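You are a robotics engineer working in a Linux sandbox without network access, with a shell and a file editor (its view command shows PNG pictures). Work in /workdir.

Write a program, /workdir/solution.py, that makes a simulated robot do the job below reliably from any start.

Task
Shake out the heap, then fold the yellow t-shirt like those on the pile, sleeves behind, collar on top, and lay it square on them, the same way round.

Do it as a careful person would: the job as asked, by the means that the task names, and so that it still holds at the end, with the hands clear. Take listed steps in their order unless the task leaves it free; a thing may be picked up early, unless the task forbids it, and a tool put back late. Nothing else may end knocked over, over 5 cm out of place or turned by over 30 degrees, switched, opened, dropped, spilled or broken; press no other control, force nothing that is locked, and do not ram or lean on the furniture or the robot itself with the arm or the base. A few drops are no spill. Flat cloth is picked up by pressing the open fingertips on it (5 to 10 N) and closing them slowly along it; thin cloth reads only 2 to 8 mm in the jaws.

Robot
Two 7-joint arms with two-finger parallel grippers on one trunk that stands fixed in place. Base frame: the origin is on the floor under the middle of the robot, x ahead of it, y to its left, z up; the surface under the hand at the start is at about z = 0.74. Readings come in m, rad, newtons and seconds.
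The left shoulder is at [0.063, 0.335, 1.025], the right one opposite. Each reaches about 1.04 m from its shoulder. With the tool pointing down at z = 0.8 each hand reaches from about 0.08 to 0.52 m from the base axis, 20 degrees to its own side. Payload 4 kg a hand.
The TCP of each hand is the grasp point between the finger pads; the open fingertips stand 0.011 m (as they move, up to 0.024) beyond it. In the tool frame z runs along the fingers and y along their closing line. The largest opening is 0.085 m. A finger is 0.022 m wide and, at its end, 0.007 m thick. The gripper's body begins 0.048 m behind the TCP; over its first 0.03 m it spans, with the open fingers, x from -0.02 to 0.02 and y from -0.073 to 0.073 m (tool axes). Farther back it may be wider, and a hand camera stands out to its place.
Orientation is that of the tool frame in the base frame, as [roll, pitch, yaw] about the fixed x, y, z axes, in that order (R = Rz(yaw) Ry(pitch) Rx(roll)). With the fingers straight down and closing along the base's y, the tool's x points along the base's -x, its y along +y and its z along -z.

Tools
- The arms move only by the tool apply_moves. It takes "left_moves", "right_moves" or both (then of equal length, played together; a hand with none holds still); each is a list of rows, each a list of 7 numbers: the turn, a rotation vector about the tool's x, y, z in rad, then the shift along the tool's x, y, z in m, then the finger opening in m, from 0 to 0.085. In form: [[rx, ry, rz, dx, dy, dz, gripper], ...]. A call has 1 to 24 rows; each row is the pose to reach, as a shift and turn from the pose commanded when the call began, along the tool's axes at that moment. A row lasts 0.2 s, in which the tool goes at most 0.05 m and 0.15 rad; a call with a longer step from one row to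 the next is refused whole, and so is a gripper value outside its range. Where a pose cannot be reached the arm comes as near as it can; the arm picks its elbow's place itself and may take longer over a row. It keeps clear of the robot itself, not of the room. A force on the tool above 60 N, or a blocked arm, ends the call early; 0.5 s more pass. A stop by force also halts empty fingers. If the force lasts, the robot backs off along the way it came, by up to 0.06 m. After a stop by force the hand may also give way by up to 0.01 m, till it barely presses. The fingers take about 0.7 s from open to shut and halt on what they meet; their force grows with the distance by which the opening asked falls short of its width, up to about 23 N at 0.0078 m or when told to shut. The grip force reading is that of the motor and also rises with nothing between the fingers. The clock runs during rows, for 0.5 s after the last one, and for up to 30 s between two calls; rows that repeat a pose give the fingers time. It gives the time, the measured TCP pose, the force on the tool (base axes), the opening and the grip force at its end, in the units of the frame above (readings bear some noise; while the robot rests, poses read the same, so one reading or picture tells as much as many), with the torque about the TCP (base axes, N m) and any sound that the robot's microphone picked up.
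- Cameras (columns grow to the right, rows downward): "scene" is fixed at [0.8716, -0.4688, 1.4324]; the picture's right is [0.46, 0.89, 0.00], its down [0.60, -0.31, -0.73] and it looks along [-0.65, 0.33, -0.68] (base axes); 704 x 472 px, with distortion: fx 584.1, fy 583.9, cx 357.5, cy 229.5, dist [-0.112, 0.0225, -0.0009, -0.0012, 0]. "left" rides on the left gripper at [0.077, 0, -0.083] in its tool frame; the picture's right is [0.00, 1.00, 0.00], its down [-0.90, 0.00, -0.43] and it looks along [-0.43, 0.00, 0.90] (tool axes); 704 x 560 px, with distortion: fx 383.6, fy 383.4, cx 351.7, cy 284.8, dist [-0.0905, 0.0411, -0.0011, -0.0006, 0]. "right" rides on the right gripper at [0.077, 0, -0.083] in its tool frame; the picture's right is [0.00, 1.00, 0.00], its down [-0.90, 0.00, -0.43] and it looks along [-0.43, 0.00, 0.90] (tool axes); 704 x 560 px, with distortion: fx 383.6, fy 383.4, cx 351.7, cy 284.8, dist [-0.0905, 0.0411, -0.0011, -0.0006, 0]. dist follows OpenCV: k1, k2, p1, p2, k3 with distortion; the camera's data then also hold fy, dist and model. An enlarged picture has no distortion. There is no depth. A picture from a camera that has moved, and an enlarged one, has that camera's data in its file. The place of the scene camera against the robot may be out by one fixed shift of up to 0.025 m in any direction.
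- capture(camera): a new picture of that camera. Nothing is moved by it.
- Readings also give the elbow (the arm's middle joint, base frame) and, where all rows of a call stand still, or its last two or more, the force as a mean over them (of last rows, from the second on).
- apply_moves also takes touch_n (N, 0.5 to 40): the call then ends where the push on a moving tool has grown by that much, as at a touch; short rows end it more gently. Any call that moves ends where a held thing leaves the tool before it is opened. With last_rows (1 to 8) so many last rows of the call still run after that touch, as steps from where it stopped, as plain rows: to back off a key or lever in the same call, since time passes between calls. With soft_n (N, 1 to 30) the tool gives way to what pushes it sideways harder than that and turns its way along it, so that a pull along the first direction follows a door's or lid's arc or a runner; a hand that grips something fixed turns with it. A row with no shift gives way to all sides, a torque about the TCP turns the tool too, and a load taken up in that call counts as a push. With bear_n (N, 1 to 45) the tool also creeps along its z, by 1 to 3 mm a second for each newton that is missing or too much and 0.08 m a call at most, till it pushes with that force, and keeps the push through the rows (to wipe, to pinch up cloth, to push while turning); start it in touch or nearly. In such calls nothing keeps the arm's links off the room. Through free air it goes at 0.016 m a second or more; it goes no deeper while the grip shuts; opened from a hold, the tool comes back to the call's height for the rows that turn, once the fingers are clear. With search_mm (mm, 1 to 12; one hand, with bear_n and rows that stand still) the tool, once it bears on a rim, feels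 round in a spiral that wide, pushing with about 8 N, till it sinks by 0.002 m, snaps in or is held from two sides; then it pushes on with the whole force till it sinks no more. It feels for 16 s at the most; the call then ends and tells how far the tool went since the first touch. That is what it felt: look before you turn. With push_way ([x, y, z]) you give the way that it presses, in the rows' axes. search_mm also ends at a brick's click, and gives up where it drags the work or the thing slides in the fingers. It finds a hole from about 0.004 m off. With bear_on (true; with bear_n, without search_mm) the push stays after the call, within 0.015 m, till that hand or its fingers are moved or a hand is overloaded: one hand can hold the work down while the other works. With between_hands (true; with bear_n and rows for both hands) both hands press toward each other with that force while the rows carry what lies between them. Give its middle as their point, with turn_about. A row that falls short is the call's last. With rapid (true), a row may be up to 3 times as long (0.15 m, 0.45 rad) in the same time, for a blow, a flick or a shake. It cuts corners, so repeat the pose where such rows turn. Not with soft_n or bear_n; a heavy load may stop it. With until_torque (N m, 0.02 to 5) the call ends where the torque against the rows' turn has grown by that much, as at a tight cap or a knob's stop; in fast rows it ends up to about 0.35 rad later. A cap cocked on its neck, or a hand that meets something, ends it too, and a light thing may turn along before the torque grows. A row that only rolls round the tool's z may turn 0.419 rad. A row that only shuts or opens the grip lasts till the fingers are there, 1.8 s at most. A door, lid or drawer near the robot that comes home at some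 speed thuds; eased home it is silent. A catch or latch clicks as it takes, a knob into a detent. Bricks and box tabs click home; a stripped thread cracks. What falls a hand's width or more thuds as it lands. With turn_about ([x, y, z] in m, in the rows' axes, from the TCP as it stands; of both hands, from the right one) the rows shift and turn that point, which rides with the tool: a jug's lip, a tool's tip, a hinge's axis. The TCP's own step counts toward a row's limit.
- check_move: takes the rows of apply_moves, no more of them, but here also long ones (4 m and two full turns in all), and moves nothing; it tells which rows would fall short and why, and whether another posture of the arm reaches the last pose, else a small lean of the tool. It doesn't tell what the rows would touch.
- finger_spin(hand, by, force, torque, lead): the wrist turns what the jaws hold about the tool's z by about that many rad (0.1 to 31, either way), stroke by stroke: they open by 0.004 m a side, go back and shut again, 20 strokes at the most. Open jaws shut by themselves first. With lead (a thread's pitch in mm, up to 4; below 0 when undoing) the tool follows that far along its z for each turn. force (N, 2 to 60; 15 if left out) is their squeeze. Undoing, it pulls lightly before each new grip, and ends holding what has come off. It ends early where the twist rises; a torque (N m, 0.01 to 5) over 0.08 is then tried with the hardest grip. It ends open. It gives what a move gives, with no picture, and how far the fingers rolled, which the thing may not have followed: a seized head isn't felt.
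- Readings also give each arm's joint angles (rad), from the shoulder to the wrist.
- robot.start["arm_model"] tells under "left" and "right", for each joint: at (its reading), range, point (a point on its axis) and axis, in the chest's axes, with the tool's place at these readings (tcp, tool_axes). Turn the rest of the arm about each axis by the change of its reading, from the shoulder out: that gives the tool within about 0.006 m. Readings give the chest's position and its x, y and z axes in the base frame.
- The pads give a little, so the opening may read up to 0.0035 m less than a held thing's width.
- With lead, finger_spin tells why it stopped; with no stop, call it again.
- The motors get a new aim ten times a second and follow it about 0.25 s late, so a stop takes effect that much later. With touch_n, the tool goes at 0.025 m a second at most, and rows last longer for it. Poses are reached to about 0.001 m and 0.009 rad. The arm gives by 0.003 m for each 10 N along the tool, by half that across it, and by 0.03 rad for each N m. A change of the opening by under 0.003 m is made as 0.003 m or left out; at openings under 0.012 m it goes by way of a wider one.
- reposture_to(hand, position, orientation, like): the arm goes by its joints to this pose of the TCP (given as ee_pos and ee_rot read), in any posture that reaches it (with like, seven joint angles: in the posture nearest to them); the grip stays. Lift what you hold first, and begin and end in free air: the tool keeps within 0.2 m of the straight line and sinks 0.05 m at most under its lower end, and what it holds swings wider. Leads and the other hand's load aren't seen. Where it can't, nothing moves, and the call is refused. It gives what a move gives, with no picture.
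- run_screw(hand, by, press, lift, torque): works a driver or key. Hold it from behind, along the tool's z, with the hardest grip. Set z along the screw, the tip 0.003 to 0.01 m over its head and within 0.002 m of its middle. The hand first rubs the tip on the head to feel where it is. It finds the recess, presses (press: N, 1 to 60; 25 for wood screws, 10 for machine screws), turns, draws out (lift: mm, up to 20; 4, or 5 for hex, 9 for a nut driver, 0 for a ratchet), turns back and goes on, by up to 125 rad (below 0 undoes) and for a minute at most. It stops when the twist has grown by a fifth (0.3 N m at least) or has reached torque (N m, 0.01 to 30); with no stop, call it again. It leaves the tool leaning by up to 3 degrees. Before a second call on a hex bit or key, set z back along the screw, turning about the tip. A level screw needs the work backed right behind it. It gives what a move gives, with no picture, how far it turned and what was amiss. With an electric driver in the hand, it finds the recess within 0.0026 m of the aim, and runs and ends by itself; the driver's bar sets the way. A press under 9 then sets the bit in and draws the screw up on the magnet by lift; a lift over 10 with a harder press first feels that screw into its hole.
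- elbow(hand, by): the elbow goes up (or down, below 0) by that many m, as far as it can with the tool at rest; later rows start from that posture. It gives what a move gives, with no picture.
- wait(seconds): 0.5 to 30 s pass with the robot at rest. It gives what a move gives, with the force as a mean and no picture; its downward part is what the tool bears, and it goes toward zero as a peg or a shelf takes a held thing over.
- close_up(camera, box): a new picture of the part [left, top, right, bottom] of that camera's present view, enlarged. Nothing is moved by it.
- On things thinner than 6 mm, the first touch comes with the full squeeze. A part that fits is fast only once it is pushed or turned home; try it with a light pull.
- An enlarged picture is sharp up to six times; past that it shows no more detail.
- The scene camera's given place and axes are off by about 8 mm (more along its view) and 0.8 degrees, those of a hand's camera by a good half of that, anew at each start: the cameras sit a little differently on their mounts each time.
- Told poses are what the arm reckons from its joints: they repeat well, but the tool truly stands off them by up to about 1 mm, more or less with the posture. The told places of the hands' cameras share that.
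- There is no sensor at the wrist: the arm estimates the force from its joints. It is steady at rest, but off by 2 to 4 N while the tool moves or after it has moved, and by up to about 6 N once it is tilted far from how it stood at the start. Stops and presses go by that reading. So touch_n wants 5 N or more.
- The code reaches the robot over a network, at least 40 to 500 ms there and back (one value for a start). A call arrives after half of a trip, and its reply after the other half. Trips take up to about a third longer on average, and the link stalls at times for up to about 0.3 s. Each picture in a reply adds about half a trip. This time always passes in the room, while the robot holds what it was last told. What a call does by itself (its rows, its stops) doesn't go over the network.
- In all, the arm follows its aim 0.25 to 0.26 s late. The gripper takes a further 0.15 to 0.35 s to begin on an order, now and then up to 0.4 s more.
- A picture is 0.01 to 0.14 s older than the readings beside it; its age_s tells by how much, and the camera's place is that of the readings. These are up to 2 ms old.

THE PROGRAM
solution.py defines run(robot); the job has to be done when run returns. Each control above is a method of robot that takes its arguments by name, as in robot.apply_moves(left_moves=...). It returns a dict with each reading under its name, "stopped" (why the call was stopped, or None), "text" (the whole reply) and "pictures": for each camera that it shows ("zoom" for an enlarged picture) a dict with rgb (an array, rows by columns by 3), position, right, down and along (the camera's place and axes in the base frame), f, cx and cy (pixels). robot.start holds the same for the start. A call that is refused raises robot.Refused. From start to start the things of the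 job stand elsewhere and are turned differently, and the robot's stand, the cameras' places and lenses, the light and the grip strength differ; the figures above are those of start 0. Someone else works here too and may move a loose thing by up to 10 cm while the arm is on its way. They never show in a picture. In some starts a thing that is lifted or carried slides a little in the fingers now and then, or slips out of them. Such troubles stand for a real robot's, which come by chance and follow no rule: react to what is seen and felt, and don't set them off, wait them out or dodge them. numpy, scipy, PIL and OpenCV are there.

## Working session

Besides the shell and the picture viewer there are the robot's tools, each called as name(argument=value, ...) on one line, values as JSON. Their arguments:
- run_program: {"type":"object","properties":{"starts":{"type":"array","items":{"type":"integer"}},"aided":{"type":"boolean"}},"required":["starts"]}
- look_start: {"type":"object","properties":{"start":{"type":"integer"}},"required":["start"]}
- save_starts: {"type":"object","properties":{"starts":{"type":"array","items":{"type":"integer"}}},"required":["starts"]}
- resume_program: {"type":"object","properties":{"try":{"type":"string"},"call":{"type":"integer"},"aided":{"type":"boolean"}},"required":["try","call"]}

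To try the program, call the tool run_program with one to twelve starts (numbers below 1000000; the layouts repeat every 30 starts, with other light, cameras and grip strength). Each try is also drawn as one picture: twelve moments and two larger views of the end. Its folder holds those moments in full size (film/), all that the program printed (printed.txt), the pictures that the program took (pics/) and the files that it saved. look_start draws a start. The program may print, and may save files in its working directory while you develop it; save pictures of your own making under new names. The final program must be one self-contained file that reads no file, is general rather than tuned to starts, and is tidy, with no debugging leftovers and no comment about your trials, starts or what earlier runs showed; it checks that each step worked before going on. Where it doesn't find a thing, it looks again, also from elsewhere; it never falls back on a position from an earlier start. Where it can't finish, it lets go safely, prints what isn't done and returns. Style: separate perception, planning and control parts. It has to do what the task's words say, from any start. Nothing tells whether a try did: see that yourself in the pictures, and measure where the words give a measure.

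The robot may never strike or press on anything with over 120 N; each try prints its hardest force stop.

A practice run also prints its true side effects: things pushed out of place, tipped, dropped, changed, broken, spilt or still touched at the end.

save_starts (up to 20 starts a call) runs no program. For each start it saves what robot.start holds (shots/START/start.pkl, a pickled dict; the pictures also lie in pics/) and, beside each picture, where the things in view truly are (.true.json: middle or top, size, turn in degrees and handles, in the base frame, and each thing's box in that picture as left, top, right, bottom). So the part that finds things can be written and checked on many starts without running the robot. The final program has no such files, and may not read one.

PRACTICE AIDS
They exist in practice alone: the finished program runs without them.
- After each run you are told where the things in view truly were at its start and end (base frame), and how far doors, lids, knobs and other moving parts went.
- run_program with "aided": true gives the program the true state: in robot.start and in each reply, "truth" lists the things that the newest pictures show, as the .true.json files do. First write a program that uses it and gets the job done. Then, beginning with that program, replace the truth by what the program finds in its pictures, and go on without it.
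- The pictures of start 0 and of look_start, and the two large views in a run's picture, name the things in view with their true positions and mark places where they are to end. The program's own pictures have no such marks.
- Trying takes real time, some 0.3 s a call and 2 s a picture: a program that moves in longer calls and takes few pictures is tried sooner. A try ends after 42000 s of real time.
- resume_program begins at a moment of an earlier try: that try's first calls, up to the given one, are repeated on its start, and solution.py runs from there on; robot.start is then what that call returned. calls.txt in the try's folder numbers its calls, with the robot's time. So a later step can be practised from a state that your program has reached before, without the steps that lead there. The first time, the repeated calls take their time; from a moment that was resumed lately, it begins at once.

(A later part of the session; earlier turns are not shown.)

```bash
cd /workdir; ls . src dev; wc -l src/* dev/*.py; cat src/00_head.py src/10_camera.py src/15_things.py
```

```text
.:
__pycache__
dev
pics
runs
shots
solution.py
src
start0

dev:
base.py
e1.py
e2.py
e3.py
e4.py
e5.py
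fake.py
fin.py
fk.py
lib.py
mk.sh
mont.py
piles.npy
show.py
spy.py
starts.py
t.py

src:
00_head.py
10_camera.py
15_things.py
30_arms.py
50_motion.py
   42 src/00_head.py
  108 src/10_camera.py
  167 src/15_things.py
  153 src/30_arms.py
   74 src/50_motion.py
  166 dev/base.py
   14 dev/e1.py
   43 dev/e2.py
  155 dev/e3.py
  158 dev/e4.py
  242 dev/e5.py
   28 dev/fake.py
   15 dev/fin.py
   26 dev/fk.py
   20 dev/lib.py
   19 dev/mont.py
    6 dev/show.py
   61 dev/spy.py
    2 dev/starts.py
   17 dev/t.py
 1516 total
import itertools

import cv2
import numpy as np
from scipy.optimize import least_squares
from scipy.spatial import cKDTree
from scipy.spatial.transform import Rotation

HANDS = ("left", "right")
SIDE = {"left": 1.0, "right": -1.0}
OPEN = 0.085
rad = np.radians


def unit(v):
    v = np.asarray(v, float)
    return v / (np.linalg.norm(v, axis=-1, keepdims=True) + 1e-12)


def way(angle):
    return np.array([np.cos(angle), np.sin(angle)])


def angle_of(v):
    return np.arctan2(v[..., 1], v[..., 0])


def wrap(angle):
    return (angle + np.pi) % (2 * np.pi) - np.pi


def normal(v):
    """v turned a quarter turn anticlockwise."""
    return np.array([-v[1], v[0]])


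def dist(a, b):
    return np.linalg.norm(np.asarray(a, float) - b, axis=-1)


def turn_between(a, b, axis):
    return np.arctan2((np.cross(a, b) * axis).sum(-1), (a * b).sum(-1))


# ---------------------------------------------------------------- perception


class Camera:
    """One picture with the geometry of its camera, set right by `mount`: turn, shift and focal gain."""

    def __init__(self, pic, mount=np.zeros(7)):
        told = np.column_stack([pic["right"], pic["down"], pic["along"]])
        self.rgb = np.asarray(pic["rgb"])
        self.place = pic["position"] + told @ mount[3:6]
        self.axes = told @ Rotation.from_rotvec(mount[:3]).as_matrix()
        self.focal = np.array([pic["f"], pic.get("fy", pic["f"])]) * (1 + mount[6])
        self.centre = np.array([pic["cx"], pic["cy"]], float)
        self.lens = np.asarray(pic.get("dist", np.zeros(5)), float)

    def project(self, points):
        q = (np.asarray(points, float) - self.place) @ self.axes
        x, y = np.moveaxis(q[..., :2] / np.maximum(q[..., 2:], 1e-3), -1, 0)
        k1, k2, p1, p2, k3 = self.lens
        r2 = np.minimum(x * x + y * y, 4.0)
        gain = 1 + r2 * (k1 + r2 * (k2 + r2 * k3))
        bent = [x * gain + 2 * p1 * x * y + p2 * (r2 + 2 * x * x),
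                y * gain + 2 * p2 * x * y + p1 * (r2 + 2 * y * y)]
        return np.stack(bent, -1) * self.focal + self.centre

    def rays(self, pixels):
        bent = (np.asarray(pixels, float) - self.centre) / self.focal
        flat = cv2.undistortPoints(bent.reshape(-1, 1, 2), np.eye(3), self.lens).reshape(-1, 2)
        return unit(np.column_stack([flat, np.ones(len(flat))]) @ self.axes.T)


def fit_mount(pictures):
    """How a hand camera sits off its told place, from pictures of one still scene at several poses."""
    sift = cv2.SIFT_create(1500, contrastThreshold=0.012)
    features = [sift.detectAndCompute(cv2.cvtColor(pic["rgb"], cv2.COLOR_RGB2GRAY), None) for pic in pictures]
    spread = np.array([0.008, 0.008, 0.008, 0.005, 0.005, 0.007, 0.005])

    def ray_gaps(mount, first, second, pixels):
        one, two = Camera(pictures[first], mount), Camera(pictures[second], mount)
        a, b, base = one.rays(pixels[:, 0]), two.rays(pixels[:, 1]), unit(two.place - one.place)
        across_a, across_b = np.cross(base, a), np.cross(base, b)
        return one.focal[0] * (across_a * b).sum(1) / np.hypot(dist(across_a, 0), dist(across_b, 0))

    pairs = []
    for first, second in itertools.combinations(range(len(pictures)), 2):
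        (spots_a, codes_a), (spots_b, codes_b) = features[first], features[second]
        if min(len(spots_a), len(spots_b)) < 10:
            continue
        pixels = [(spots_a[best.queryIdx].pt, spots_b[best.trainIdx].pt)
                  for best, other in cv2.BFMatcher().knnMatch(codes_a, codes_b, k=2)
                  if best.distance < 0.75 * other.distance]
        if pixels:
            pairs.append((first, second, np.array(pixels)))

    mount = np.zeros(7)
    for width in (6.0, 2.0, 0.7):
        def residuals(scaled):
            gaps = [ray_gaps(scaled * spread, *pair) / width for pair in pairs]
            return np.concatenate([g / np.sqrt(1 + g * g) for g in gaps] + [scaled])

        mount = least_squares(residuals, mount / spread).x * spread
    return mount


class TopView:
    """A picture redrawn as a map of a level plane: rows run along x, columns along y."""

    ORIGIN = np.array([0.15, -0.90])
    SIZE = np.array([0.95, 1.25])
    CELL = 0.0015

    def __init__(self, camera, z):
        rows, cols = (self.SIZE / self.CELL).astype(int)
        self.xy = self.ORIGIN + self.CELL * np.moveaxis(np.mgrid[:rows, :cols], 0, -1)
        uv = camera.project(np.dstack([self.xy, np.full((rows, cols), z)])).astype(np.float32)
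        self.rgb = cv2.remap(camera.rgb, uv, None, cv2.INTER_LINEAR)
        self.seen = ((uv > 1) & (uv < np.array(camera.rgb.shape[1::-1]) - 2)).all(-1)
        red, green, blue = np.moveaxis(np.log(cv2.GaussianBlur(np.float32(self.rgb), (0, 0), 0.8) + 6), -1, 0)
        lit = self.seen & (green > np.log(35))
        self.warmth = np.where(lit, red - blue, 0)
        self.warm, self.blue = self.warmth > 0.25, self.warmth < -0.25
        self.yellowness = np.where(self.warm, 2 * green - red - blue, 0)

    def yellow(self):
        """What is clearly more yellow than the wood, which fills most of the view."""
        return self.yellowness > (np.median(self.yellowness[self.warm]) + 0.22 if self.warm.any() else np.inf)

    def inside(self, outline):
        cells = np.int32(np.round((outline - self.ORIGIN) / self.CELL))[:, ::-1]
        return cv2.fillPoly(np.zeros(self.seen.shape, np.uint8), [cells.copy()], 1) > 0

    def area(self, mask):
        return mask.sum() * self.CELL ** 2

    def largest(self, mask):
        """Outline, in base x, y, of the largest patch of a mask; None if there is none."""
        mask = cv2.morphologyEx(np.uint8(mask), cv2.MORPH_OPEN, np.ones((3, 3)))
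        mask = cv2.morphologyEx(mask, cv2.MORPH_CLOSE, np.ones((5, 5)))
        outlines, _ = cv2.findContours(mask, cv2.RETR_EXTERNAL, cv2.CHAIN_APPROX_NONE)
        best = max(outlines, key=cv2.contourArea, default=None)
        if best is None or cv2.contourArea(best) * self.CELL ** 2 < 0.004:
            return None
        return self.ORIGIN + self.CELL * best[:, 0, ::-1]

    def shows_whole(self, outline):
        return self.seen[cv2.dilate(np.uint8(self.inside(outline)), np.ones((7, 7))) > 0].all()


class Frame:
    """A shirt's own axes on the table: v runs towards the collar, u across."""

    def __init__(self, origin, angle):
        self.origin = np.asarray(origin, float)
        self.angle = angle
        self.v = way(angle)
        self.u = -normal(self.v)

    def to_table(self, uv):
        return self.origin + np.asarray(uv, float) @ [self.u, self.v]

    def to_own(self, xy):
        return (np.asarray(xy, float) - self.origin) @ np.transpose([self.u, self.v])


class Box(Frame):
    """The rectangle round a folded shirt, with its origin in the middle."""

    def __init__(self, outline, angle):
        super().__init__((0, 0), angle)
        own = self.to_own(outline)
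        self.origin = self.to_table((own.min(0) + own.max(0)) / 2)
        self.size = np.ptp(own, axis=0)
        self.width, self.length = self.size
        self.outline = outline

    def beyond(self, xy):
        """How far points lie outside the rectangle; below zero inside it."""
        return (np.abs(self.to_own(xy)) - self.size / 2).max(-1)


def edge_angle(outline, near=0.0):
    """The direction, within an eighth of a turn of `near`, that an outline's edges follow or cross."""
    chords = angle_of(np.roll(outline, -20, 0) - np.roll(outline, 20, 0))
    angle = np.angle(np.exp(4j * chords).sum()) / 4
    for _ in range(3):
        off = wrap(4 * (chords - angle)) / 4
        angle += np.average(off, weights=np.exp(-(off / rad(8)) ** 2) + 1e-9)
    return near + wrap(4 * (angle - near)) / 4


def find_pile(view):
    """The top shirt of the pile. Its collar is at the end that fills its rectangle less."""
    outline = view.largest(view.blue & (view.xy[..., 1] < 0))
    if outline is None:
        return None
    boxes = [Box(outline, edge_angle(outline) + k * np.pi / 2) for k in range(4)]

    def hollow(box):
        u, v = box.to_own(outline).T
        return box.length / 2 - v[(v > 0) & (np.abs(u) < 0.42 * box.width)].mean()

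    return max((box for box in boxes if box.length >= box.width), key=hollow)


def find_table_corner(view, inner):
    """x of the table's near edge and y of its left edge: where the wood ends, going out from a point on it."""
    row, col = ((inner - view.ORIGIN) / view.CELL).astype(int)
    wood = view.warmth > 0.75 * np.median(view.warmth[view.warm])
    towards_robot = wood[row::-1, col - 150:col + 150].mean(1)
    leftwards = wood[row - 100:row + 200, col:].mean(0)
    return inner + view.CELL * np.array([-np.argmin(np.r_[towards_robot, 0] > 0.35), np.argmin(np.r_[leftwards, 0] > 0.35)])


class Table:
    """The free part of the table: its height, its near left corner and the pile that bounds it."""

    def __init__(self, z, corner, pile, pile_height):
        self.z, self.corner, self.pile, self.pile_height = z, corner, pile, pile_height

    def clearance(self, xy):
        """How far points lie from the table's edges and from the pile; below zero beyond them."""
        return np.minimum(((xy - self.corner) * [1, -1]).min(-1), self.pile.beyond(xy))


class Cloth:
    """The shirt as one view shows it. The print on its chest tells which side is up."""

    def __init__(self, view, outline):
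        self.outline = outline
        self.mask = view.inside(outline)
        self.area = view.area(self.mask)
        self.middle = view.xy[self.mask].mean(0)
        self.shows_print = view.area(self.mask & view.blue) > 2e-4


def find_cloth(view, pile):
    outline = view.largest(view.yellow())
    if outline is None:
        return None
    patch = view.inside(outline)
    hull = view.inside(cv2.convexHull(np.float32(outline))[:, 0])
    chest_print = cv2.dilate(np.uint8(view.blue & (pile.beyond(view.xy) > 0.03)), np.ones((5, 5))) > 0
    return Cloth(view, view.largest(patch | hull & chest_print))


def still_there(cloth, view, spot):
    """Whether a close view shows the cloth's edge round a spot where it was seen before."""
    near = view.warm & (dist(view.xy, spot) < 0.06)
    if min((near & cloth.mask).sum(), (near & ~cloth.mask).sum()) < 100:
        return True
    return np.corrcoef(view.yellowness[near], cloth.mask[near])[0, 1] > 0.4


class Pattern:
    """The outline that the shirt should have at some stage, in its own frame, whose origin is mid-hem."""

    FLAT_SIDE = np.array([(0, 0), (0.162, 0), (0.162, 0.262), (0.205, 0.258), (0.243, 0.342), (0.145, 0.395),
                          (0.055, 0.423), (0.042, 0.434), (0, 0.424)])
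    HALF_WIDTH, LENGTH, SHOULDER_LINE = 0.162, 0.434, 0.41

    def __init__(self, plus_side=FLAT_SIDE, minus_side=FLAT_SIDE):
        corners = np.vstack([plus_side, np.multiply(minus_side, [-1, 1])[::-1]])
        run = np.r_[0, np.cumsum(dist(corners[1:], corners[:-1]))]
        self.points = np.column_stack([np.interp(np.arange(0, run[-1], 0.004), run, c) for c in corners.T])
        on_sleeve = np.clip((np.abs(self.points) - [0.12, 0.2]).min(1) / 0.05, 0, 1)
        self.allowed = 0.022 + 0.03 * on_sleeve

    def fit(self, outline, frame):
        """The frame, near the given one, that best lays the pattern on an outline, and the misfit (1: just passable)."""
        outline = outline[::2]
        on_pattern, on_outline = cKDTree(self.points), cKDTree(outline)
        for softness in np.geomspace(2.0, 0.3, 20):
            placed = frame.to_table(self.points)
            index = np.r_[np.arange(len(placed)), on_pattern.query(frame.to_own(outline))[1]]
            seen = np.vstack([outline[on_outline.query(placed)[1]], outline])
            misfit = dist(placed[index], seen) / self.allowed[index]
            weights = self.allowed[index] ** -2 / (1 + (misfit / softness) ** 2)
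            own, seen = self.points[index] @ [1, 1j], seen @ [1, 1j]
            own_middle, seen_middle = np.average(own, weights=weights), np.average(seen, weights=weights)
            turn = np.angle((weights * (seen - seen_middle) * np.conj(own - own_middle)).sum())
            origin = seen_middle - own_middle * np.exp(1j * turn)
            frame = Frame((origin.real, origin.imag), turn + np.pi / 2)
        return frame, np.percentile(misfit, 99)


class Hem(Frame):
    """A straight edge as wide as the shirt, between two corners; v points into the cloth."""

    def __init__(self, first, second, inner):
        across = normal(second - first)
        super().__init__((first + second) / 2, angle_of(across * np.sign(across @ (inner - first))))
        self.width = dist(first, second)


def find_hem(cloth):
    """The hem, if it lies straight with both corners out and the body's sides run square from them."""
    outline, tree = cloth.outline, cKDTree(cloth.outline)
    corners = cv2.approxPolyDP(cv2.convexHull(np.float32(outline)), 0.006, True)[:, 0].astype(float)
    steps = np.linspace(0, 1, 16)[:, None]

    def stray(start, end):
        return np.sqrt(np.mean(tree.query(start + steps * (end - start))[0] ** 2))

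    def misfit(hem):
        ends = hem.to_table([[hem.width / 2, 0], [-hem.width / 2, 0]])
        sides = [min(stray(end, end + 0.17 * way(hem.angle + a)) + 0.012 * abs(a) for a in rad(np.arange(-24, 25, 3)))
                 for end in ends]
        return stray(*ends) + np.mean(sides) + 0.15 * abs(hem.width - 2 * Pattern.HALF_WIDTH)

    hems = [Hem(a, b, cloth.middle) for a, b in itertools.combinations(corners, 2) if 0.26 < dist(a, b) < 0.37]
    best = min(hems, key=misfit, default=None)
    LOG("hem", best and misfit(best), cloth.area)
    return best if best and cloth.area > 0.075 and misfit(best) < 0.02 else None
```

```bash
cd /workdir; cat src/30_arms.py src/50_motion.py; cat dev/mk.sh dev/spy.py
```

```text
SHOULDER = {hand: np.array([0.063, 0.335 * SIDE[hand], 1.025]) for hand in HANDS}
UPPER_ARM, FOREARM, HAND_LENGTH = 0.421, 0.314, 0.309
UP = np.array([0, 0, 1.0, 0, 0, 0])


def pose(point, heading, lean=(0.0, 0.0)):
    """A hand pose: TCP, the lean of the fingers from straight down, the side its camera is on."""
    return np.array([*point, *lean, heading], float)


def tool_axes(q):
    q = np.asarray(q, float)
    lean = dist(q[..., 3:5], 0)[..., None]
    z = np.concatenate([q[..., 3:5] * np.sinc(lean / np.pi), -np.cos(lean)], -1)
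    level = np.stack([np.cos(q[..., 5]), np.sin(q[..., 5]), 0 * q[..., 5]], -1)
    x = level - (z - [0, 0, 1]) * (level * z).sum(-1, keepdims=True) / (1 + np.cos(lean))
    return np.stack([x, np.cross(z, x), z], -1)


def fingertip_reach(opening):
    """How far the fingertips stand beyond the TCP at this opening."""
    return np.sqrt(0.0571 ** 2 - (opening / 2 - 0.005) ** 2) - 0.0329


class ArmShape:
    """The arm, elbow up, at an array of poses: balls that cover it and the strain on its joints."""

    HAND_BALLS = np.array([[0, 0, 0, 0.025], [0, 0.045, -0.06, 0.028], [0, -0.045, -0.06, 0.028],
                           [0.077, 0, -0.095, 0.032], [0.055, 0, -0.17, 0.04], [0, 0, -0.11, 0.05],
                           [0, 0, -0.16, 0.05], [0, 0, -0.21, 0.05], [0, 0, -0.26, 0.055],
                           [0, 0, -HAND_LENGTH, 0.06]])
    LINK = np.linspace(0.2, 1, 5)[:, None]
    RADII = np.r_[HAND_BALLS[:, 3], 0.055 + 0.03 * LINK[:, 0], 0.06 + 0.025 * LINK[:, 0]]

    def __init__(self, hand, poses):
        axes, shoulder = tool_axes(poses), SHOULDER[hand]
        wrist = poses[..., :3] - HAND_LENGTH * axes[..., 2]
        span = dist(wrist, shoulder)
        out = unit(wrist - shoulder)
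        up = unit([0, 0, 1] - out * out[..., 2:])
        held = np.clip(span, 0.15, UPPER_ARM + FOREARM - 0.002)[..., None]
        along = (held ** 2 + UPPER_ARM ** 2 - FOREARM ** 2) / (2 * held)
        elbow = shoulder + along * out + np.sqrt(UPPER_ARM ** 2 - along ** 2) * up
        upper, fore, level = unit(elbow - shoulder), unit(wrist - elbow), np.cross(up, out)
        hinge = unit(np.cross(fore, axes[..., 2]))
        twist = angle_of(out) - poses[..., 5]
        twist += wrap(turn_between(-hinge, axes[..., 1], axes[..., 2]) - twist)
        joints = [-SIDE[hand] * angle_of(out), turn_between(UP[:3], upper, level), 0 * span,
                  turn_between(upper, fore, level), SIDE[hand] * turn_between(level, hinge, fore),
                  turn_between(fore, axes[..., 2], hinge), SIDE[hand] * twist]
        self.joints = np.stack(joints, -1)
        self.strain = np.maximum(0, np.concatenate(
            [10 * (span - 0.715), rad(10) - joints[1], joints[3] - rad(135), np.abs(joints[4]) - rad(130),
             joints[5] - rad(108), rad(15) - joints[5], np.abs(twist) - rad(150)], -1))
        links = [end[..., None, :] + self.LINK * (elbow - end)[..., None, :] for end in (wrist, shoulder)]
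        on_hand = poses[..., None, :3] + self.HAND_BALLS[:, :3] @ axes.swapaxes(-1, -2)
        self.balls = np.concatenate([on_hand, *links], -2)

    def gap_to(self, other):
        a, b = self.balls, other.balls.swapaxes(-1, -2)
        squares = (a * a).sum(-1, keepdims=True) + (b * b).sum(-2, keepdims=True) - 2 * a @ b
        return (np.sqrt(np.abs(squares)) - self.RADII[:, None] - self.RADII).min((-1, -2))


class Grip:
    """A pinch that takes up `tab` of the cloth at a point of its edge, closing along the angle `inward`.

    With a `tilt` the fingers point into the cloth, so that the outer one scoops along the table.
    """

    MARGIN = 0.008

    def __init__(self, edge, inward, tab=0.024, tilt=rad(6), slack=rad(15), height=-0.001):
        self.edge, self.inward, self.tab = np.asarray(edge, float), inward, tab
        self.tilt, self.slack, self.height = tilt, slack, height
        self.gap = tab + self.MARGIN
        self.held = self.edge + tab * way(inward)


class Track:
    """A grip and the way it then takes the cloth, which at first lies from it towards the angle `body`.

    A stop is x, y, height, the cloth's turn about the vertical and its pitch: 0 lying, pi / 2 hanging,
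    pi turned over. The hand spins and leans along with the cloth, and ends with the given `tilt`.
    """

    def __init__(self, grip, body, stops, tilt=rad(30)):
        self.grip = grip
        stops = np.vstack([[*grip.held, grip.height, 0, 0], stops])
        self.points, turn, pitch = stops[:, :3], stops[:, 3], stops[:, 4]
        skew = wrap(grip.inward - body)
        self.spins = turn - 2 * skew * pitch / np.pi
        pointing = np.cos(skew) * np.cos(pitch) * way(body + turn) + np.sin(skew) * normal(way(body + turn))
        self.leans = (np.linspace(grip.tilt, tilt, len(stops)) * pointing).T


class Plan:
    """Poses that follow the hands' tracks with as little extra lean and spin as reach and clearance allow."""

    def __init__(self, tracks, table_z):
        self.tracks, self.table_z = tracks, table_z
        self.shape = (len(tracks), len(next(iter(tracks.values())).points), 3)
        fits = [(least_squares(lambda x: self.residuals(x[None], headings)[0], np.zeros(np.prod(self.shape)),
                               lambda x: self.slopes(x, headings), max_nfev=25, ftol=1e-3), headings)
                for headings in itertools.product(*map(self.headings, tracks))]
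        fit, headings = min(fits, key=lambda item: item[0].cost)
        poses = self.build(fit.x[None], headings)
        self.poses = {hand: q[0] for hand, q in poses.items()}
        self.cost, self.fault = fit.cost, self.faults(poses).max()

    def headings(self, hand):
        """The headings, half a turn apart, with which a hand can make its pinch."""
        track = self.tracks[hand]
        outward = angle_of(track.points[:, :2] - SHOULDER[hand][:2]) - track.spins
        middle = (outward.min() + outward.max()) / 2
        offs = sorted((wrap(track.grip.inward + s * np.pi / 2 - middle) for s in (1, -1)), key=abs)
        return middle + np.array(offs if abs(offs[1]) + np.ptp(outward) / 2 < rad(165) else offs[:1])

    def build(self, extras, headings):
        """Poses for a batch of extras: per hand and stop, lean along and across the closing line, and spin."""
        poses = {}
        for k, (hand, track) in enumerate(self.tracks.items()):
            along, across, spin = np.moveaxis(extras.reshape(-1, *self.shape)[:, k], -1, 0)
            closing = way(track.grip.inward + track.spins + spin)
            q = np.zeros(spin.shape + (6,))
            q[..., 3:5] = track.leans + np.moveaxis(along * closing + across * normal(closing), 0, -1)
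            q[..., 5] = headings[k] + track.spins + spin
            q[..., :3] = track.points + [0, 0, self.table_z] - fingertip_reach(0) * tool_axes(q)[..., 2]
            poses[hand] = q
        return poses

    @staticmethod
    def faults(poses):
        shapes = [ArmShape(hand, np.hstack([q, (q[:, 1:] + q[:, :-1]) / 2, q[:, [0, -1]] + 0.07 * UP]))
                  for hand, q in poses.items()]
        found = [shape.strain for shape in shapes]
        if len(shapes) == 2:
            found.append(10 * np.maximum(0, 0.04 - shapes[0].gap_to(shapes[1])))
        return np.hstack(found)

    def residuals(self, extras, headings):
        terms = [12 * self.faults(self.build(extras, headings)), 0.25 * extras]
        for k, track in enumerate(self.tracks.values()):
            extra = extras.reshape(-1, *self.shape)[:, k]
            terms += [extra[:, 0] * [1.2, 2.5, 0.3 / track.grip.slack], 4 * np.minimum(extra[:, 0, :1], 0),
                      extra[:, -1] * [0.5, 0.6, 0.8], 0.6 * np.diff(extra, axis=1).reshape(len(extra), -1)]
        return np.hstack(terms)

    def slopes(self, extras, headings):
        values = self.residuals(extras + 1e-4 * np.eye(len(extras) + 1, len(extras)), headings)
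        return (values[:-1] - values[-1]).T / 1e-4


class Arms:
    """Moves the hands through absolute poses. A state is a pose followed by the finger opening."""

    def __init__(self, robot):
        self.robot = robot
        self.reading = robot.start
        self.state = {}
        for hand in HANDS:
            outward = angle_of(self.position(hand) - SHOULDER[hand])
            heading = outward - SIDE[hand] * self.reading[hand + "_joint angles"][6]
            self.state[hand] = np.r_[self.measured(hand, heading), min(self.opening(hand), OPEN)]

    def position(self, hand):
        return np.array(self.reading[hand + "_ee_pos"], float)

    def rotation(self, hand):
        return Rotation.from_euler("xyz", self.reading[hand + "_ee_rot"]).as_matrix()

    def opening(self, hand):
        return self.reading[hand + "_gripper_width"]

    def push(self, hand):
        return self.reading[hand + "_ft_force"][2]

    def measured(self, hand, near_heading):
        axes = self.rotation(hand)
        lean = unit(axes[:2, 2]) * np.arccos(np.clip(-axes[2, 2], -1, 1))
        heading = angle_of(Rotation.from_rotvec([-lean[1], lean[0], 0]).apply(axes[:, 0]))
        return pose(self.position(hand), near_heading + wrap(heading - near_heading), lean)

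    def rows(self, legs, step, turn):
        """Cuts legs into rows of states. A leg maps hands to poses and may give grip, rows and step."""
        now = {hand: self.state[hand] for hand in HANDS if any(hand in leg for leg in legs)}
        rows = []
        for leg in legs:
            goal = {hand: np.r_[leg.get(hand, state)[:6], leg.get("grip", state[6])] for hand, state in now.items()}
            count = leg.get("rows", 1)
            for hand in now:
                samples = Rotation.from_matrix(tool_axes(np.linspace(now[hand], goal[hand], 9)))
                swing = 8 * (samples[:-1].inv() * samples[1:]).magnitude().max()
                shift = dist(goal[hand][:3], now[hand][:3])
                count = max(count, int(np.ceil(max(shift / leg.get("step", step), swing / turn))))
            rows += [{hand: now[hand] + (goal[hand] - now[hand]) * (k + 1) / count for hand in now}
                     for k in range(count)]
            now = goal
        return rows

    def move(self, *legs, **options):
        """Plays the legs; returns whether they ran to their end."""
        rows = self.rows(legs, *((0.11, 0.36) if options.get("rapid") else (0.044, 0.13)))
        for first in range(0, len(rows), 24):
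            part = rows[first:first + 24]
            moves = {}
            for hand in part[0]:
                origin, axes = self.state[hand][:3], tool_axes(self.state[hand])
                states = np.array([row[hand] for row in part])
                turns = Rotation.from_matrix(axes.T @ tool_axes(states)).as_rotvec()
                moves[hand + "_moves"] = np.column_stack(
                    [turns, (states[:, :3] - origin) @ axes, np.clip(states[:, 6], 0, OPEN)]).tolist()
            self.reading = self.robot.apply_moves(**moves, **options)
            for hand, state in part[-1].items():
                self.state[hand] = np.r_[self.measured(hand, state[5]), state[6]]
            if self.reading["stopped"] or any(dist(self.position(h), aim[:3]) > 0.015 for h, aim in part[-1].items()):
                return False
        return True

    def travel(self, hand, q):
        """Takes an empty hand through free air to a pose and leaves its elbow up."""
        self.reading = self.robot.reposture_to(
            hand=hand, position=q[:3].tolist(), like=ArmShape(hand, q[None]).joints[0].tolist(),
            orientation=Rotation.from_matrix(tool_axes(q)).as_euler("xyz").tolist())
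        self.state[hand][:6] = self.measured(hand, q[5])
cd /workdir; cat src/*.py "$@" dev/spy.py > solution.py; python3 -m py_compile solution.py


import pickle as _pk, time as _tm, sys as _sys


def LOG(*a):
    with open("log.txt", "a") as f:
        print(*[np.round(x, 4).tolist() if isinstance(x, (np.ndarray, float, np.floating)) else x for x in a], file=f)


def _swivel(h, r):
    out = unit(r[h + "_ee_pos"] - HAND_LENGTH * Rotation.from_euler("xyz", r[h + "_ee_rot"]).as_matrix()[:, 2] - SHOULDER[h])
    up = unit([0, 0, 1] - out * out[2])
    e = r[h + "_elbow"] - SHOULDER[h]
    return np.degrees(np.arctan2(e @ np.cross(up, out), e @ up)) * SIDE[h]


class Spy:
    def __init__(self, robot):
        self._r, self.start, self.Refused = robot, robot.start, robot.Refused
        self.tr, self.n, self.t0, self.last = None, 0, _tm.time(), robot.start

    def shirt(self):
        for t in self.last.get("truth") or []:
            if "yellow" in t["name"]:
                return t

    def __getattr__(self, name):
        fn = getattr(self._r, name)

        def call(**kw):
            r = fn(**kw)
            self.n += 1
            fr = _sys._getframe(1)
            who = fr.f_back.f_code.co_name
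            head = f"#{self.n} {name} {who} t={r.get('t')} real={_tm.time() - self.t0:.0f}"
            if name in ("capture", "close_up"):
                pic = r["pictures"]["zoom" if name == "close_up" else kw["camera"]]
                meta = {k: v for k, v in pic.items() if k != "rgb"}
                _pk.dump({"pic": meta, "png": cv2.imencode(".png", pic["rgb"])[1], "truth": r.get("truth")}, open(f"s{self.n:03d}_{kw['camera']}_{who}.pkl", "wb"))
                if r.get("truth"):
                    self.last = dict(self.last, truth=r["truth"])
                tr = [v for k, v in (self.shirt() or {}).items() if k in ("own_corners", "neck", "lies_open", "top_z")]
                LOG(head, tr if tr != self.tr else "")
                self.tr = tr
            elif "left_ee_pos" in r:
                self.last = r
                hs = [h for h in HANDS if h + "_moves" in kw or kw.get("hand") == h]
                part = fr.f_locals.get("part")
                txt = [f"{h[0]}{np.round(r[h + '_ee_pos'], 3).tolist()} F{r[h + '_ft_force'][2]} w{r[h + '_gripper_width']} sw{_swivel(h, r):.0f}" + (f" SHORT {dist(part[-1][h][:3], r[h + '_ee_pos']):.3f} {r[h + '_joint angles']}" if part and dist(part[-1][h][:3], r[h + '_ee_pos']) > 0.007 else "") for h in hs]
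                extra = [l for l in r["text"].split("\n") if l and not l.startswith(("stopped", "left_", "right_", "chest", "t:", "left joints", "right joints"))]
                LOG(head, f"rows={len(part) if part else ''}", *txt, (r["stopped"] or "")[:110], *extra)
            return r
        return call


_run = run


def run(robot):
    _run(Spy(robot))
```

```bash
cd /workdir; cat dev/e5.py; cat dev/t.py
```

```text
PARK = {"left": pose([0.48, 0.30, 0.98], rad(-20)), "right": pose([0.45, -0.13, 1.30], 0, (rad(19), 0))}


def either(a, b):
    return [{"left": a, "right": b}, {"left": b, "right": a}]


def fold_tracks(grips, line_point, over, land, rise=0.85):
    arc = np.linspace(0, np.pi, 7)[1:]
    tr = []
    for g in grips:
        r = (line_point - g.held) @ over
        tr.append(Track(g, angle_of(over), [[*(g.held + over * r * (1 - np.cos(a))), rise * r * np.sin(a) + land * a / np.pi, 0, a] for a in arc]))
    return either(*tr)


def lay_tracks(grips, body, flip, width, end, toward, hang, land=0.008, lead=0.03):
    m = (grips[0].held + grips[1].held) / 2
    turn = wrap(toward - angle_of(body) - (0 if flip else np.pi))
    start = end - (hang + lead) * way(toward)
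    tr = []
    pitch = lambda f: np.pi / 2 * (1 + (f if flip else -f))
    for g in grips:
        p = g.held
        o = way(angle_of(p - m) + turn) * width / 2
        half = way(angle_of(p - m) + turn / 2) * width / 2
        tr.append(Track(g, angle_of(body), [[*(p + 0.03 * body), 0.1, 0, 1.0], [*((m + start) / 2 + half), hang * 0.95, turn / 2, pitch(0)], [*(start + o), hang + 0.05, turn, pitch(0)],
                        [*(start + 0.2 * (end - start) + o), hang * 0.65, turn, pitch(.2)], [*(start + 0.6 * (end - start) + o), hang * 0.22, turn, pitch(.5)], [*(end + o), land, turn, pitch(1)]]))
    return either(*tr)


def corner_grip(o, out, tab, tilt):
    k = o @ out
    c = o[k > k.max() - 0.004].mean(0)
    return Grip(c + out * (k.max() - c @ out), angle_of(-out), tab, tilt)


def carry_tracks(B, pile, end, flip=False, top=0.042, tab=0.035, skew=rad(45), tilt=rad(20)):
    """end=-1: by the fold end, +1: by the collar end."""
    turn = wrap(pile.angle - B.angle + np.pi * flip)
    tr = []
    for s in (1, -1):
        g = corner_grip(B.outline, s * np.sin(skew) * B.u + end * np.cos(skew) * B.v, tab, tilt)
        h = B.to_own(g.held)
        k = h * [-1 if flip else 1, 1]
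        L = B.length / 2 + abs(h[1])
        back = np.array([0, -end])
        H = np.pi / 2
        p = lambda a: np.pi - a if flip else a
        c = h * [0, 1]
        sl = -0.045 * np.array([0.57, 0.82])
        dz = 0
        mid = Frame((B.to_table(c + 0.6 * L * back) + pile.to_table(c + L * back)) / 2, B.angle + turn / 2)
        tr.append(Track(g, angle_of(-end * B.v), [[*B.to_table(h + 0.15 * L * back), 0.5 * L, 0, 0.7], [*B.to_table(h + 0.6 * L * back), L + 0.02, 0, H],
                            [*mid.to_table([h[0], 0]), L + top + 0.04, turn / 2, H],
                            [*pile.to_table(k + L * back + sl), L + top + 0.03 + dz, turn, H], [*pile.to_table(k + 0.9 * L * back + sl), L + top - 0.015 + dz, turn, H],
                            [*pile.to_table(k + 0.45 * L * back + sl), 0.6 * L + top, turn, p(1.0)], [*pile.to_table(k + 0.12 * L * back + sl), 0.28 * L + top, turn, p(0.5)], [*pile.to_table(k + 0.8 * sl), top + 0.018, turn, 0], [*pile.to_table(k), top + 0.013, turn, p(0)]]))
    return either(*tr)


class Exp:
    def __init__(self, robot):
        self.robot, self.arms = robot, Arms(robot)
        self.z = 0.74
        self.mount = np.zeros(7)

    def calibrate(self):
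        pics = []
        for q in (pose([0.48, -0.30, 1.05], rad(-140)), pose([0.50, -0.42, 1.12], rad(-60), (0.1, 0)), pose([0.45, -0.3, 1.2], 0, (rad(19), 0)), pose([0.52, -0.20, 1.03], rad(100))):
            self.arms.move({"right": q, "left": PARK["left"], "grip": OPEN}, {"rows": 3}, rapid=True)
            pics.append(self.robot.capture(camera="right")["pictures"]["right"])
        self.mount = fit_mount(pics)

    def look(self, z=0.004):
        for h in HANDS:
            self.arms.travel(h, PARK[h])
        self.arms.move({**PARK, "grip": OPEN})
        self.cam = Camera(self.robot.close_up(camera="right", box=[130, 10, 574, 363])["pictures"]["zoom"], self.mount)
        self.view = TopView(self.cam, self.z + z)
        return self.view.shirt_outline()

    def look_at(self, xy, z):
        q = pose([xy[0] - 0.02, xy[1], 1.08], 0, (rad(8), 0))
        self.arms.travel("left", PARK["left"])
        self.arms.travel("right", q)
        self.arms.move({"right": q, "grip": OPEN})
        return TopView(Camera(self.robot.close_up(camera="right", box=[130, 10, 574, 363])["pictures"]["zoom"], self.mount), z)

    def at(self, q, xy, opening, height):
        ax = tool_axes(q)
        z = self.z + height + 0.011 * abs(ax[2, 0]) + (opening / 2 + 0.007) * abs(ax[2, 1])
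        return np.r_[np.r_[xy, z] - fingertip_reach(opening) * ax[:, 2], q[3:]]

    def pinch(self, P, bias=0.5):
        a = self.arms
        gap = max(t.grip.gap / np.sqrt(1 - tool_axes(P.poses[h][0])[2, 1] ** 2) for h, t in P.tracks.items())

        def at(s, z=0.0):
            out = {}
            for h, t in P.tracks.items():
                q, g = P.poses[h][0], t.grip
                y = tool_axes(q)[:2, 1]
                y = y * np.sign(y @ way(g.inward))
                out[h] = self.at(q, g.held - y * gap / 2 * (1 - bias * (1 - s)), gap * s, g.height + z)
            return out
        for h in sorted(P.poses)[::-1]:
            a.travel(h, at(1, 0.07)[h])
        a.move({**at(1, 0.02), "grip": gap, "rows": 3}, {**at(1), "rows": 3}, *[{**at(min(s + 0.15, 0.9)), "grip": gap * s} for s in (0.8, 0.6, 0.4, 0)], {**at(0.1), "rows": 2})

    def check(self, P):
        mv = {}
        for h, q in P.poses.items():
            o, ax = self.arms.state[h][:3], tool_axes(self.arms.state[h])
            mv[h + "_moves"] = np.column_stack([Rotation.from_matrix(ax.T @ tool_axes(q)).as_rotvec(), (q[:, :3] - o) @ ax, 0 * q[:, 0]]).tolist()
        r = self.robot.check_move(**mv)
        LOG("CHECK", {k: v for k, v in r.items() if k not in ("pictures", "truth")})

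    def release(self, P, onward):
        a = self.arms
        w = 0.028
        up = {h: a.state[h][:6] + UP * (w / 2 - 0.003) * abs(tool_axes(a.state[h])[2, 1]) for h in P.poses}
        out = lambda d, z: {h: q + np.r_[-d * tool_axes(q)[:, 2] + np.r_[0.4 * d * onward, z], 0, 0, 0] for h, q in up.items()}
        a.move({**up, "grip": w}, {"rows": 2}, {**out(0.03, 0), "rows": 2}, out(0.05, 0.035))

    def best(self, options):
        P = min((Plan(T, self.z) for T in options), key=lambda p: p.cost)
        LOG("plan", P.cost, P.fault, *[np.degrees(q[[0, -1], 3:]).round() for q in P.poses.values()])
        return P

    def go(self, P, idx, step=0.04, **k):
        self.arms.move(*[{**{h: q[i] for h, q in P.poses.items()}, "step": step} for i in idx], **k)

    def lay(self, grips, body, flip, width, end, toward, hang):
        P = self.best(lay_tracks(grips, body, flip, width, end, toward, hang))
        self.pinch(P)
        self.go(P, [1, 2, 3, 3, 3], 0.055, rapid=True)
        self.go(P, [4, 5, 6])
        self.release(P, way(toward))

    def fold(self, grips, line_point, over, land, rise=0.85):
        P = self.best(fold_tracks(grips, line_point, over, land, rise))
        self.pinch(P)
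        self.go(P, range(1, 7), 0.035)
        self.release(P, over)

    def carry(self, B, pile, end):
        P = self.best(carry_tracks(B, pile, end))
        self.pinch(P)
        self.go(P, [1, 2, 3, 4, 4])
        for c in ("right",):
            self.robot.capture(camera=c)
        self.go(P, [5, 6, 7, 8, 9], 0.03)
        self.release(P, end * pile.v)


def body_frame(o, F):
    for _ in range(2):
        u, v = F.to_own(o).T
        lines = [np.polyfit(v[k], u[k], 1) for k in ((s * u > 0.08) & (v > 0.04) & (v < 0.2) for s in (1, -1))]
        a, b = (lines[0] + lines[1]) / 2
        hem = np.median(v[(np.abs(u) < 0.1) & (v < 0.1)])
        F = Frame(F.to_table([a * hem + b, hem]), F.angle - np.arctan(a))
    return F


def side_fold(e, o, F, s, half=0.088, top=0.074):
    own = F.to_own(o)
    u, v = s * own[:, 0], own[:, 1]
    edge = np.median(u[(u > 0.1) & (v > 0.015) & (v < 0.06)])
    tipv = own[(u > u.max() - 0.022)][:, 1].mean()
    over = unit(-s * F.u - F.v * (half - top) / 0.41)
    a = angle_of(over)
    e.fold([Grip(F.to_table([s * edge, 0.02]), a), Grip(F.to_table([s * (u.max() - 0.006), tipv]), a)], F.to_table([s * half, 0]), over, 0.014)


def cross_fold(e, o, F, length=0.23):
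    u, v = F.to_own(o).T
    top = v.max()
    g = [corner_grip(o, unit(s * F.u + F.v), 0.03, rad(15)) for s in (1, -1)]
    e.fold(g, F.to_table([0, top - length]), -F.v, 0.025, 0.5)


def hem_grips(o, body):
    F = Frame(o.mean(0), angle_of(body))
    own = F.to_own(o)
    own = own[own[:, 1] < -0.03]
    c = [F.to_table(own[(s * own[:, 0] - own[:, 1]).argmax()]) for s in (1, -1)]
    along = unit(c[1] - c[0])
    body = normal(along) * np.sign(normal(along) @ body)
    return [Grip(p + 0.014 * s * along, angle_of(body), 0.022) for p, s in zip(c, (1, -1))], body


def bundle(e, near, angle):
    o = e.look_at(near, 0.752).shirt_outline()
    a = edge_angle(o)
    B = Box(o, a + np.pi / 2 * np.round(wrap(angle - a) / (np.pi / 2)))
    LOG("bundle", B.origin, np.degrees(B.angle), B.width, B.length)
    return B


def hem_fold(e, o, F, length=0.223):
    top = F.to_own(o)[:, 1].max()
    g, body = hem_grips(o, F.v)
    e.fold(g, F.to_table([0, top - length]), F.v, 0.022)


def shoulder_grips(F, skew, tab=0.026):
    own = F.to_own(F.outline)
    g = []
    for s in (1, -1):
        c = own[(s * own[:, 0] + 0.8 * own[:, 1]).argmax()]
        inward = np.array([-s * np.sin(skew), -np.cos(skew)])
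        g.append(Grip(F.to_table(c - [0, 0.013 * max(0, np.sin(2 * skew - np.pi / 2))]), angle_of(F.to_table(inward) - F.origin), tab, rad(15)))
    return g


def stack_tracks(F, pile, skew, top=0.042, length=0.224):
    turn = wrap(pile.angle + np.pi - F.angle)
    tr = []
    H = np.pi / 2
    for g in shoulder_grips(F, skew):
        u, v = F.to_own(g.held)
        L = F.length / 2 + v - 0.005
        r = length - (F.length / 2 - v)
        f = -length / 2
        hem = f + L - r
        a = F.to_table([0, v - 0.4 * L]); b = pile.to_table([0, hem])
        mid = Frame((a + b) / 2, F.angle + turn / 2)
        at = lambda vv, h, p: [*pile.to_table([-u, vv]), h + top, turn, p]
        tr.append(Track(g, F.angle + np.pi, [[*F.to_table([u, v - 0.15 * L]), 0.45 * L, 0, 0.9], [*F.to_table([u, v - 0.4 * L]), 0.9 * L, 0, H], [*mid.to_table([u, 0]), L + top + 0.03, turn / 2, H],
                  at(hem + 0.01, L + 0.025, H), at(hem - 0.02, L - 0.01, H), at(f, r + 0.04, H), at(f + 0.3 * r, 0.8 * r, 2.0), at(f + 0.75 * r, 0.4 * r, 2.6), at(f + r, 0.02, np.pi)]))
    return either(*tr)


def stack(e, F, pile, skew):
    P = e.best(stack_tracks(F, pile, skew))
    e.pinch(P)
    e.go(P, [1, 2, 3, 4, 4, 4])
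    e.go(P, [5, 6, 7, 8, 9], 0.035)
    e.release(P, pile.v)


def side_view(e):
    e.arms.move({"left": pose([0.5, -0.25, 0.88], rad(-80), rad(70) * way(rad(-90)))}, rapid=True)
    e.robot.capture(camera="left")


def run(robot):
    robot.start = robot.wait(seconds=0.5)
    e = Exp(robot)
    e.mount = np.array([0.0012, 0.0, -0.0134, 0.0016, 0.0013, 0.0098, -0.0017])
    B = bundle(e, [0.57, -0.01], rad(88))
    pile = find_pile(e.look_at([0.48, -0.56], 0.778))
    LOG("pile", pile.origin, np.degrees(pile.angle), pile.width, pile.length)
    e.carry(B, pile, -1)
    e.look_at(pile.origin, 0.79)
    side_view(e)
```

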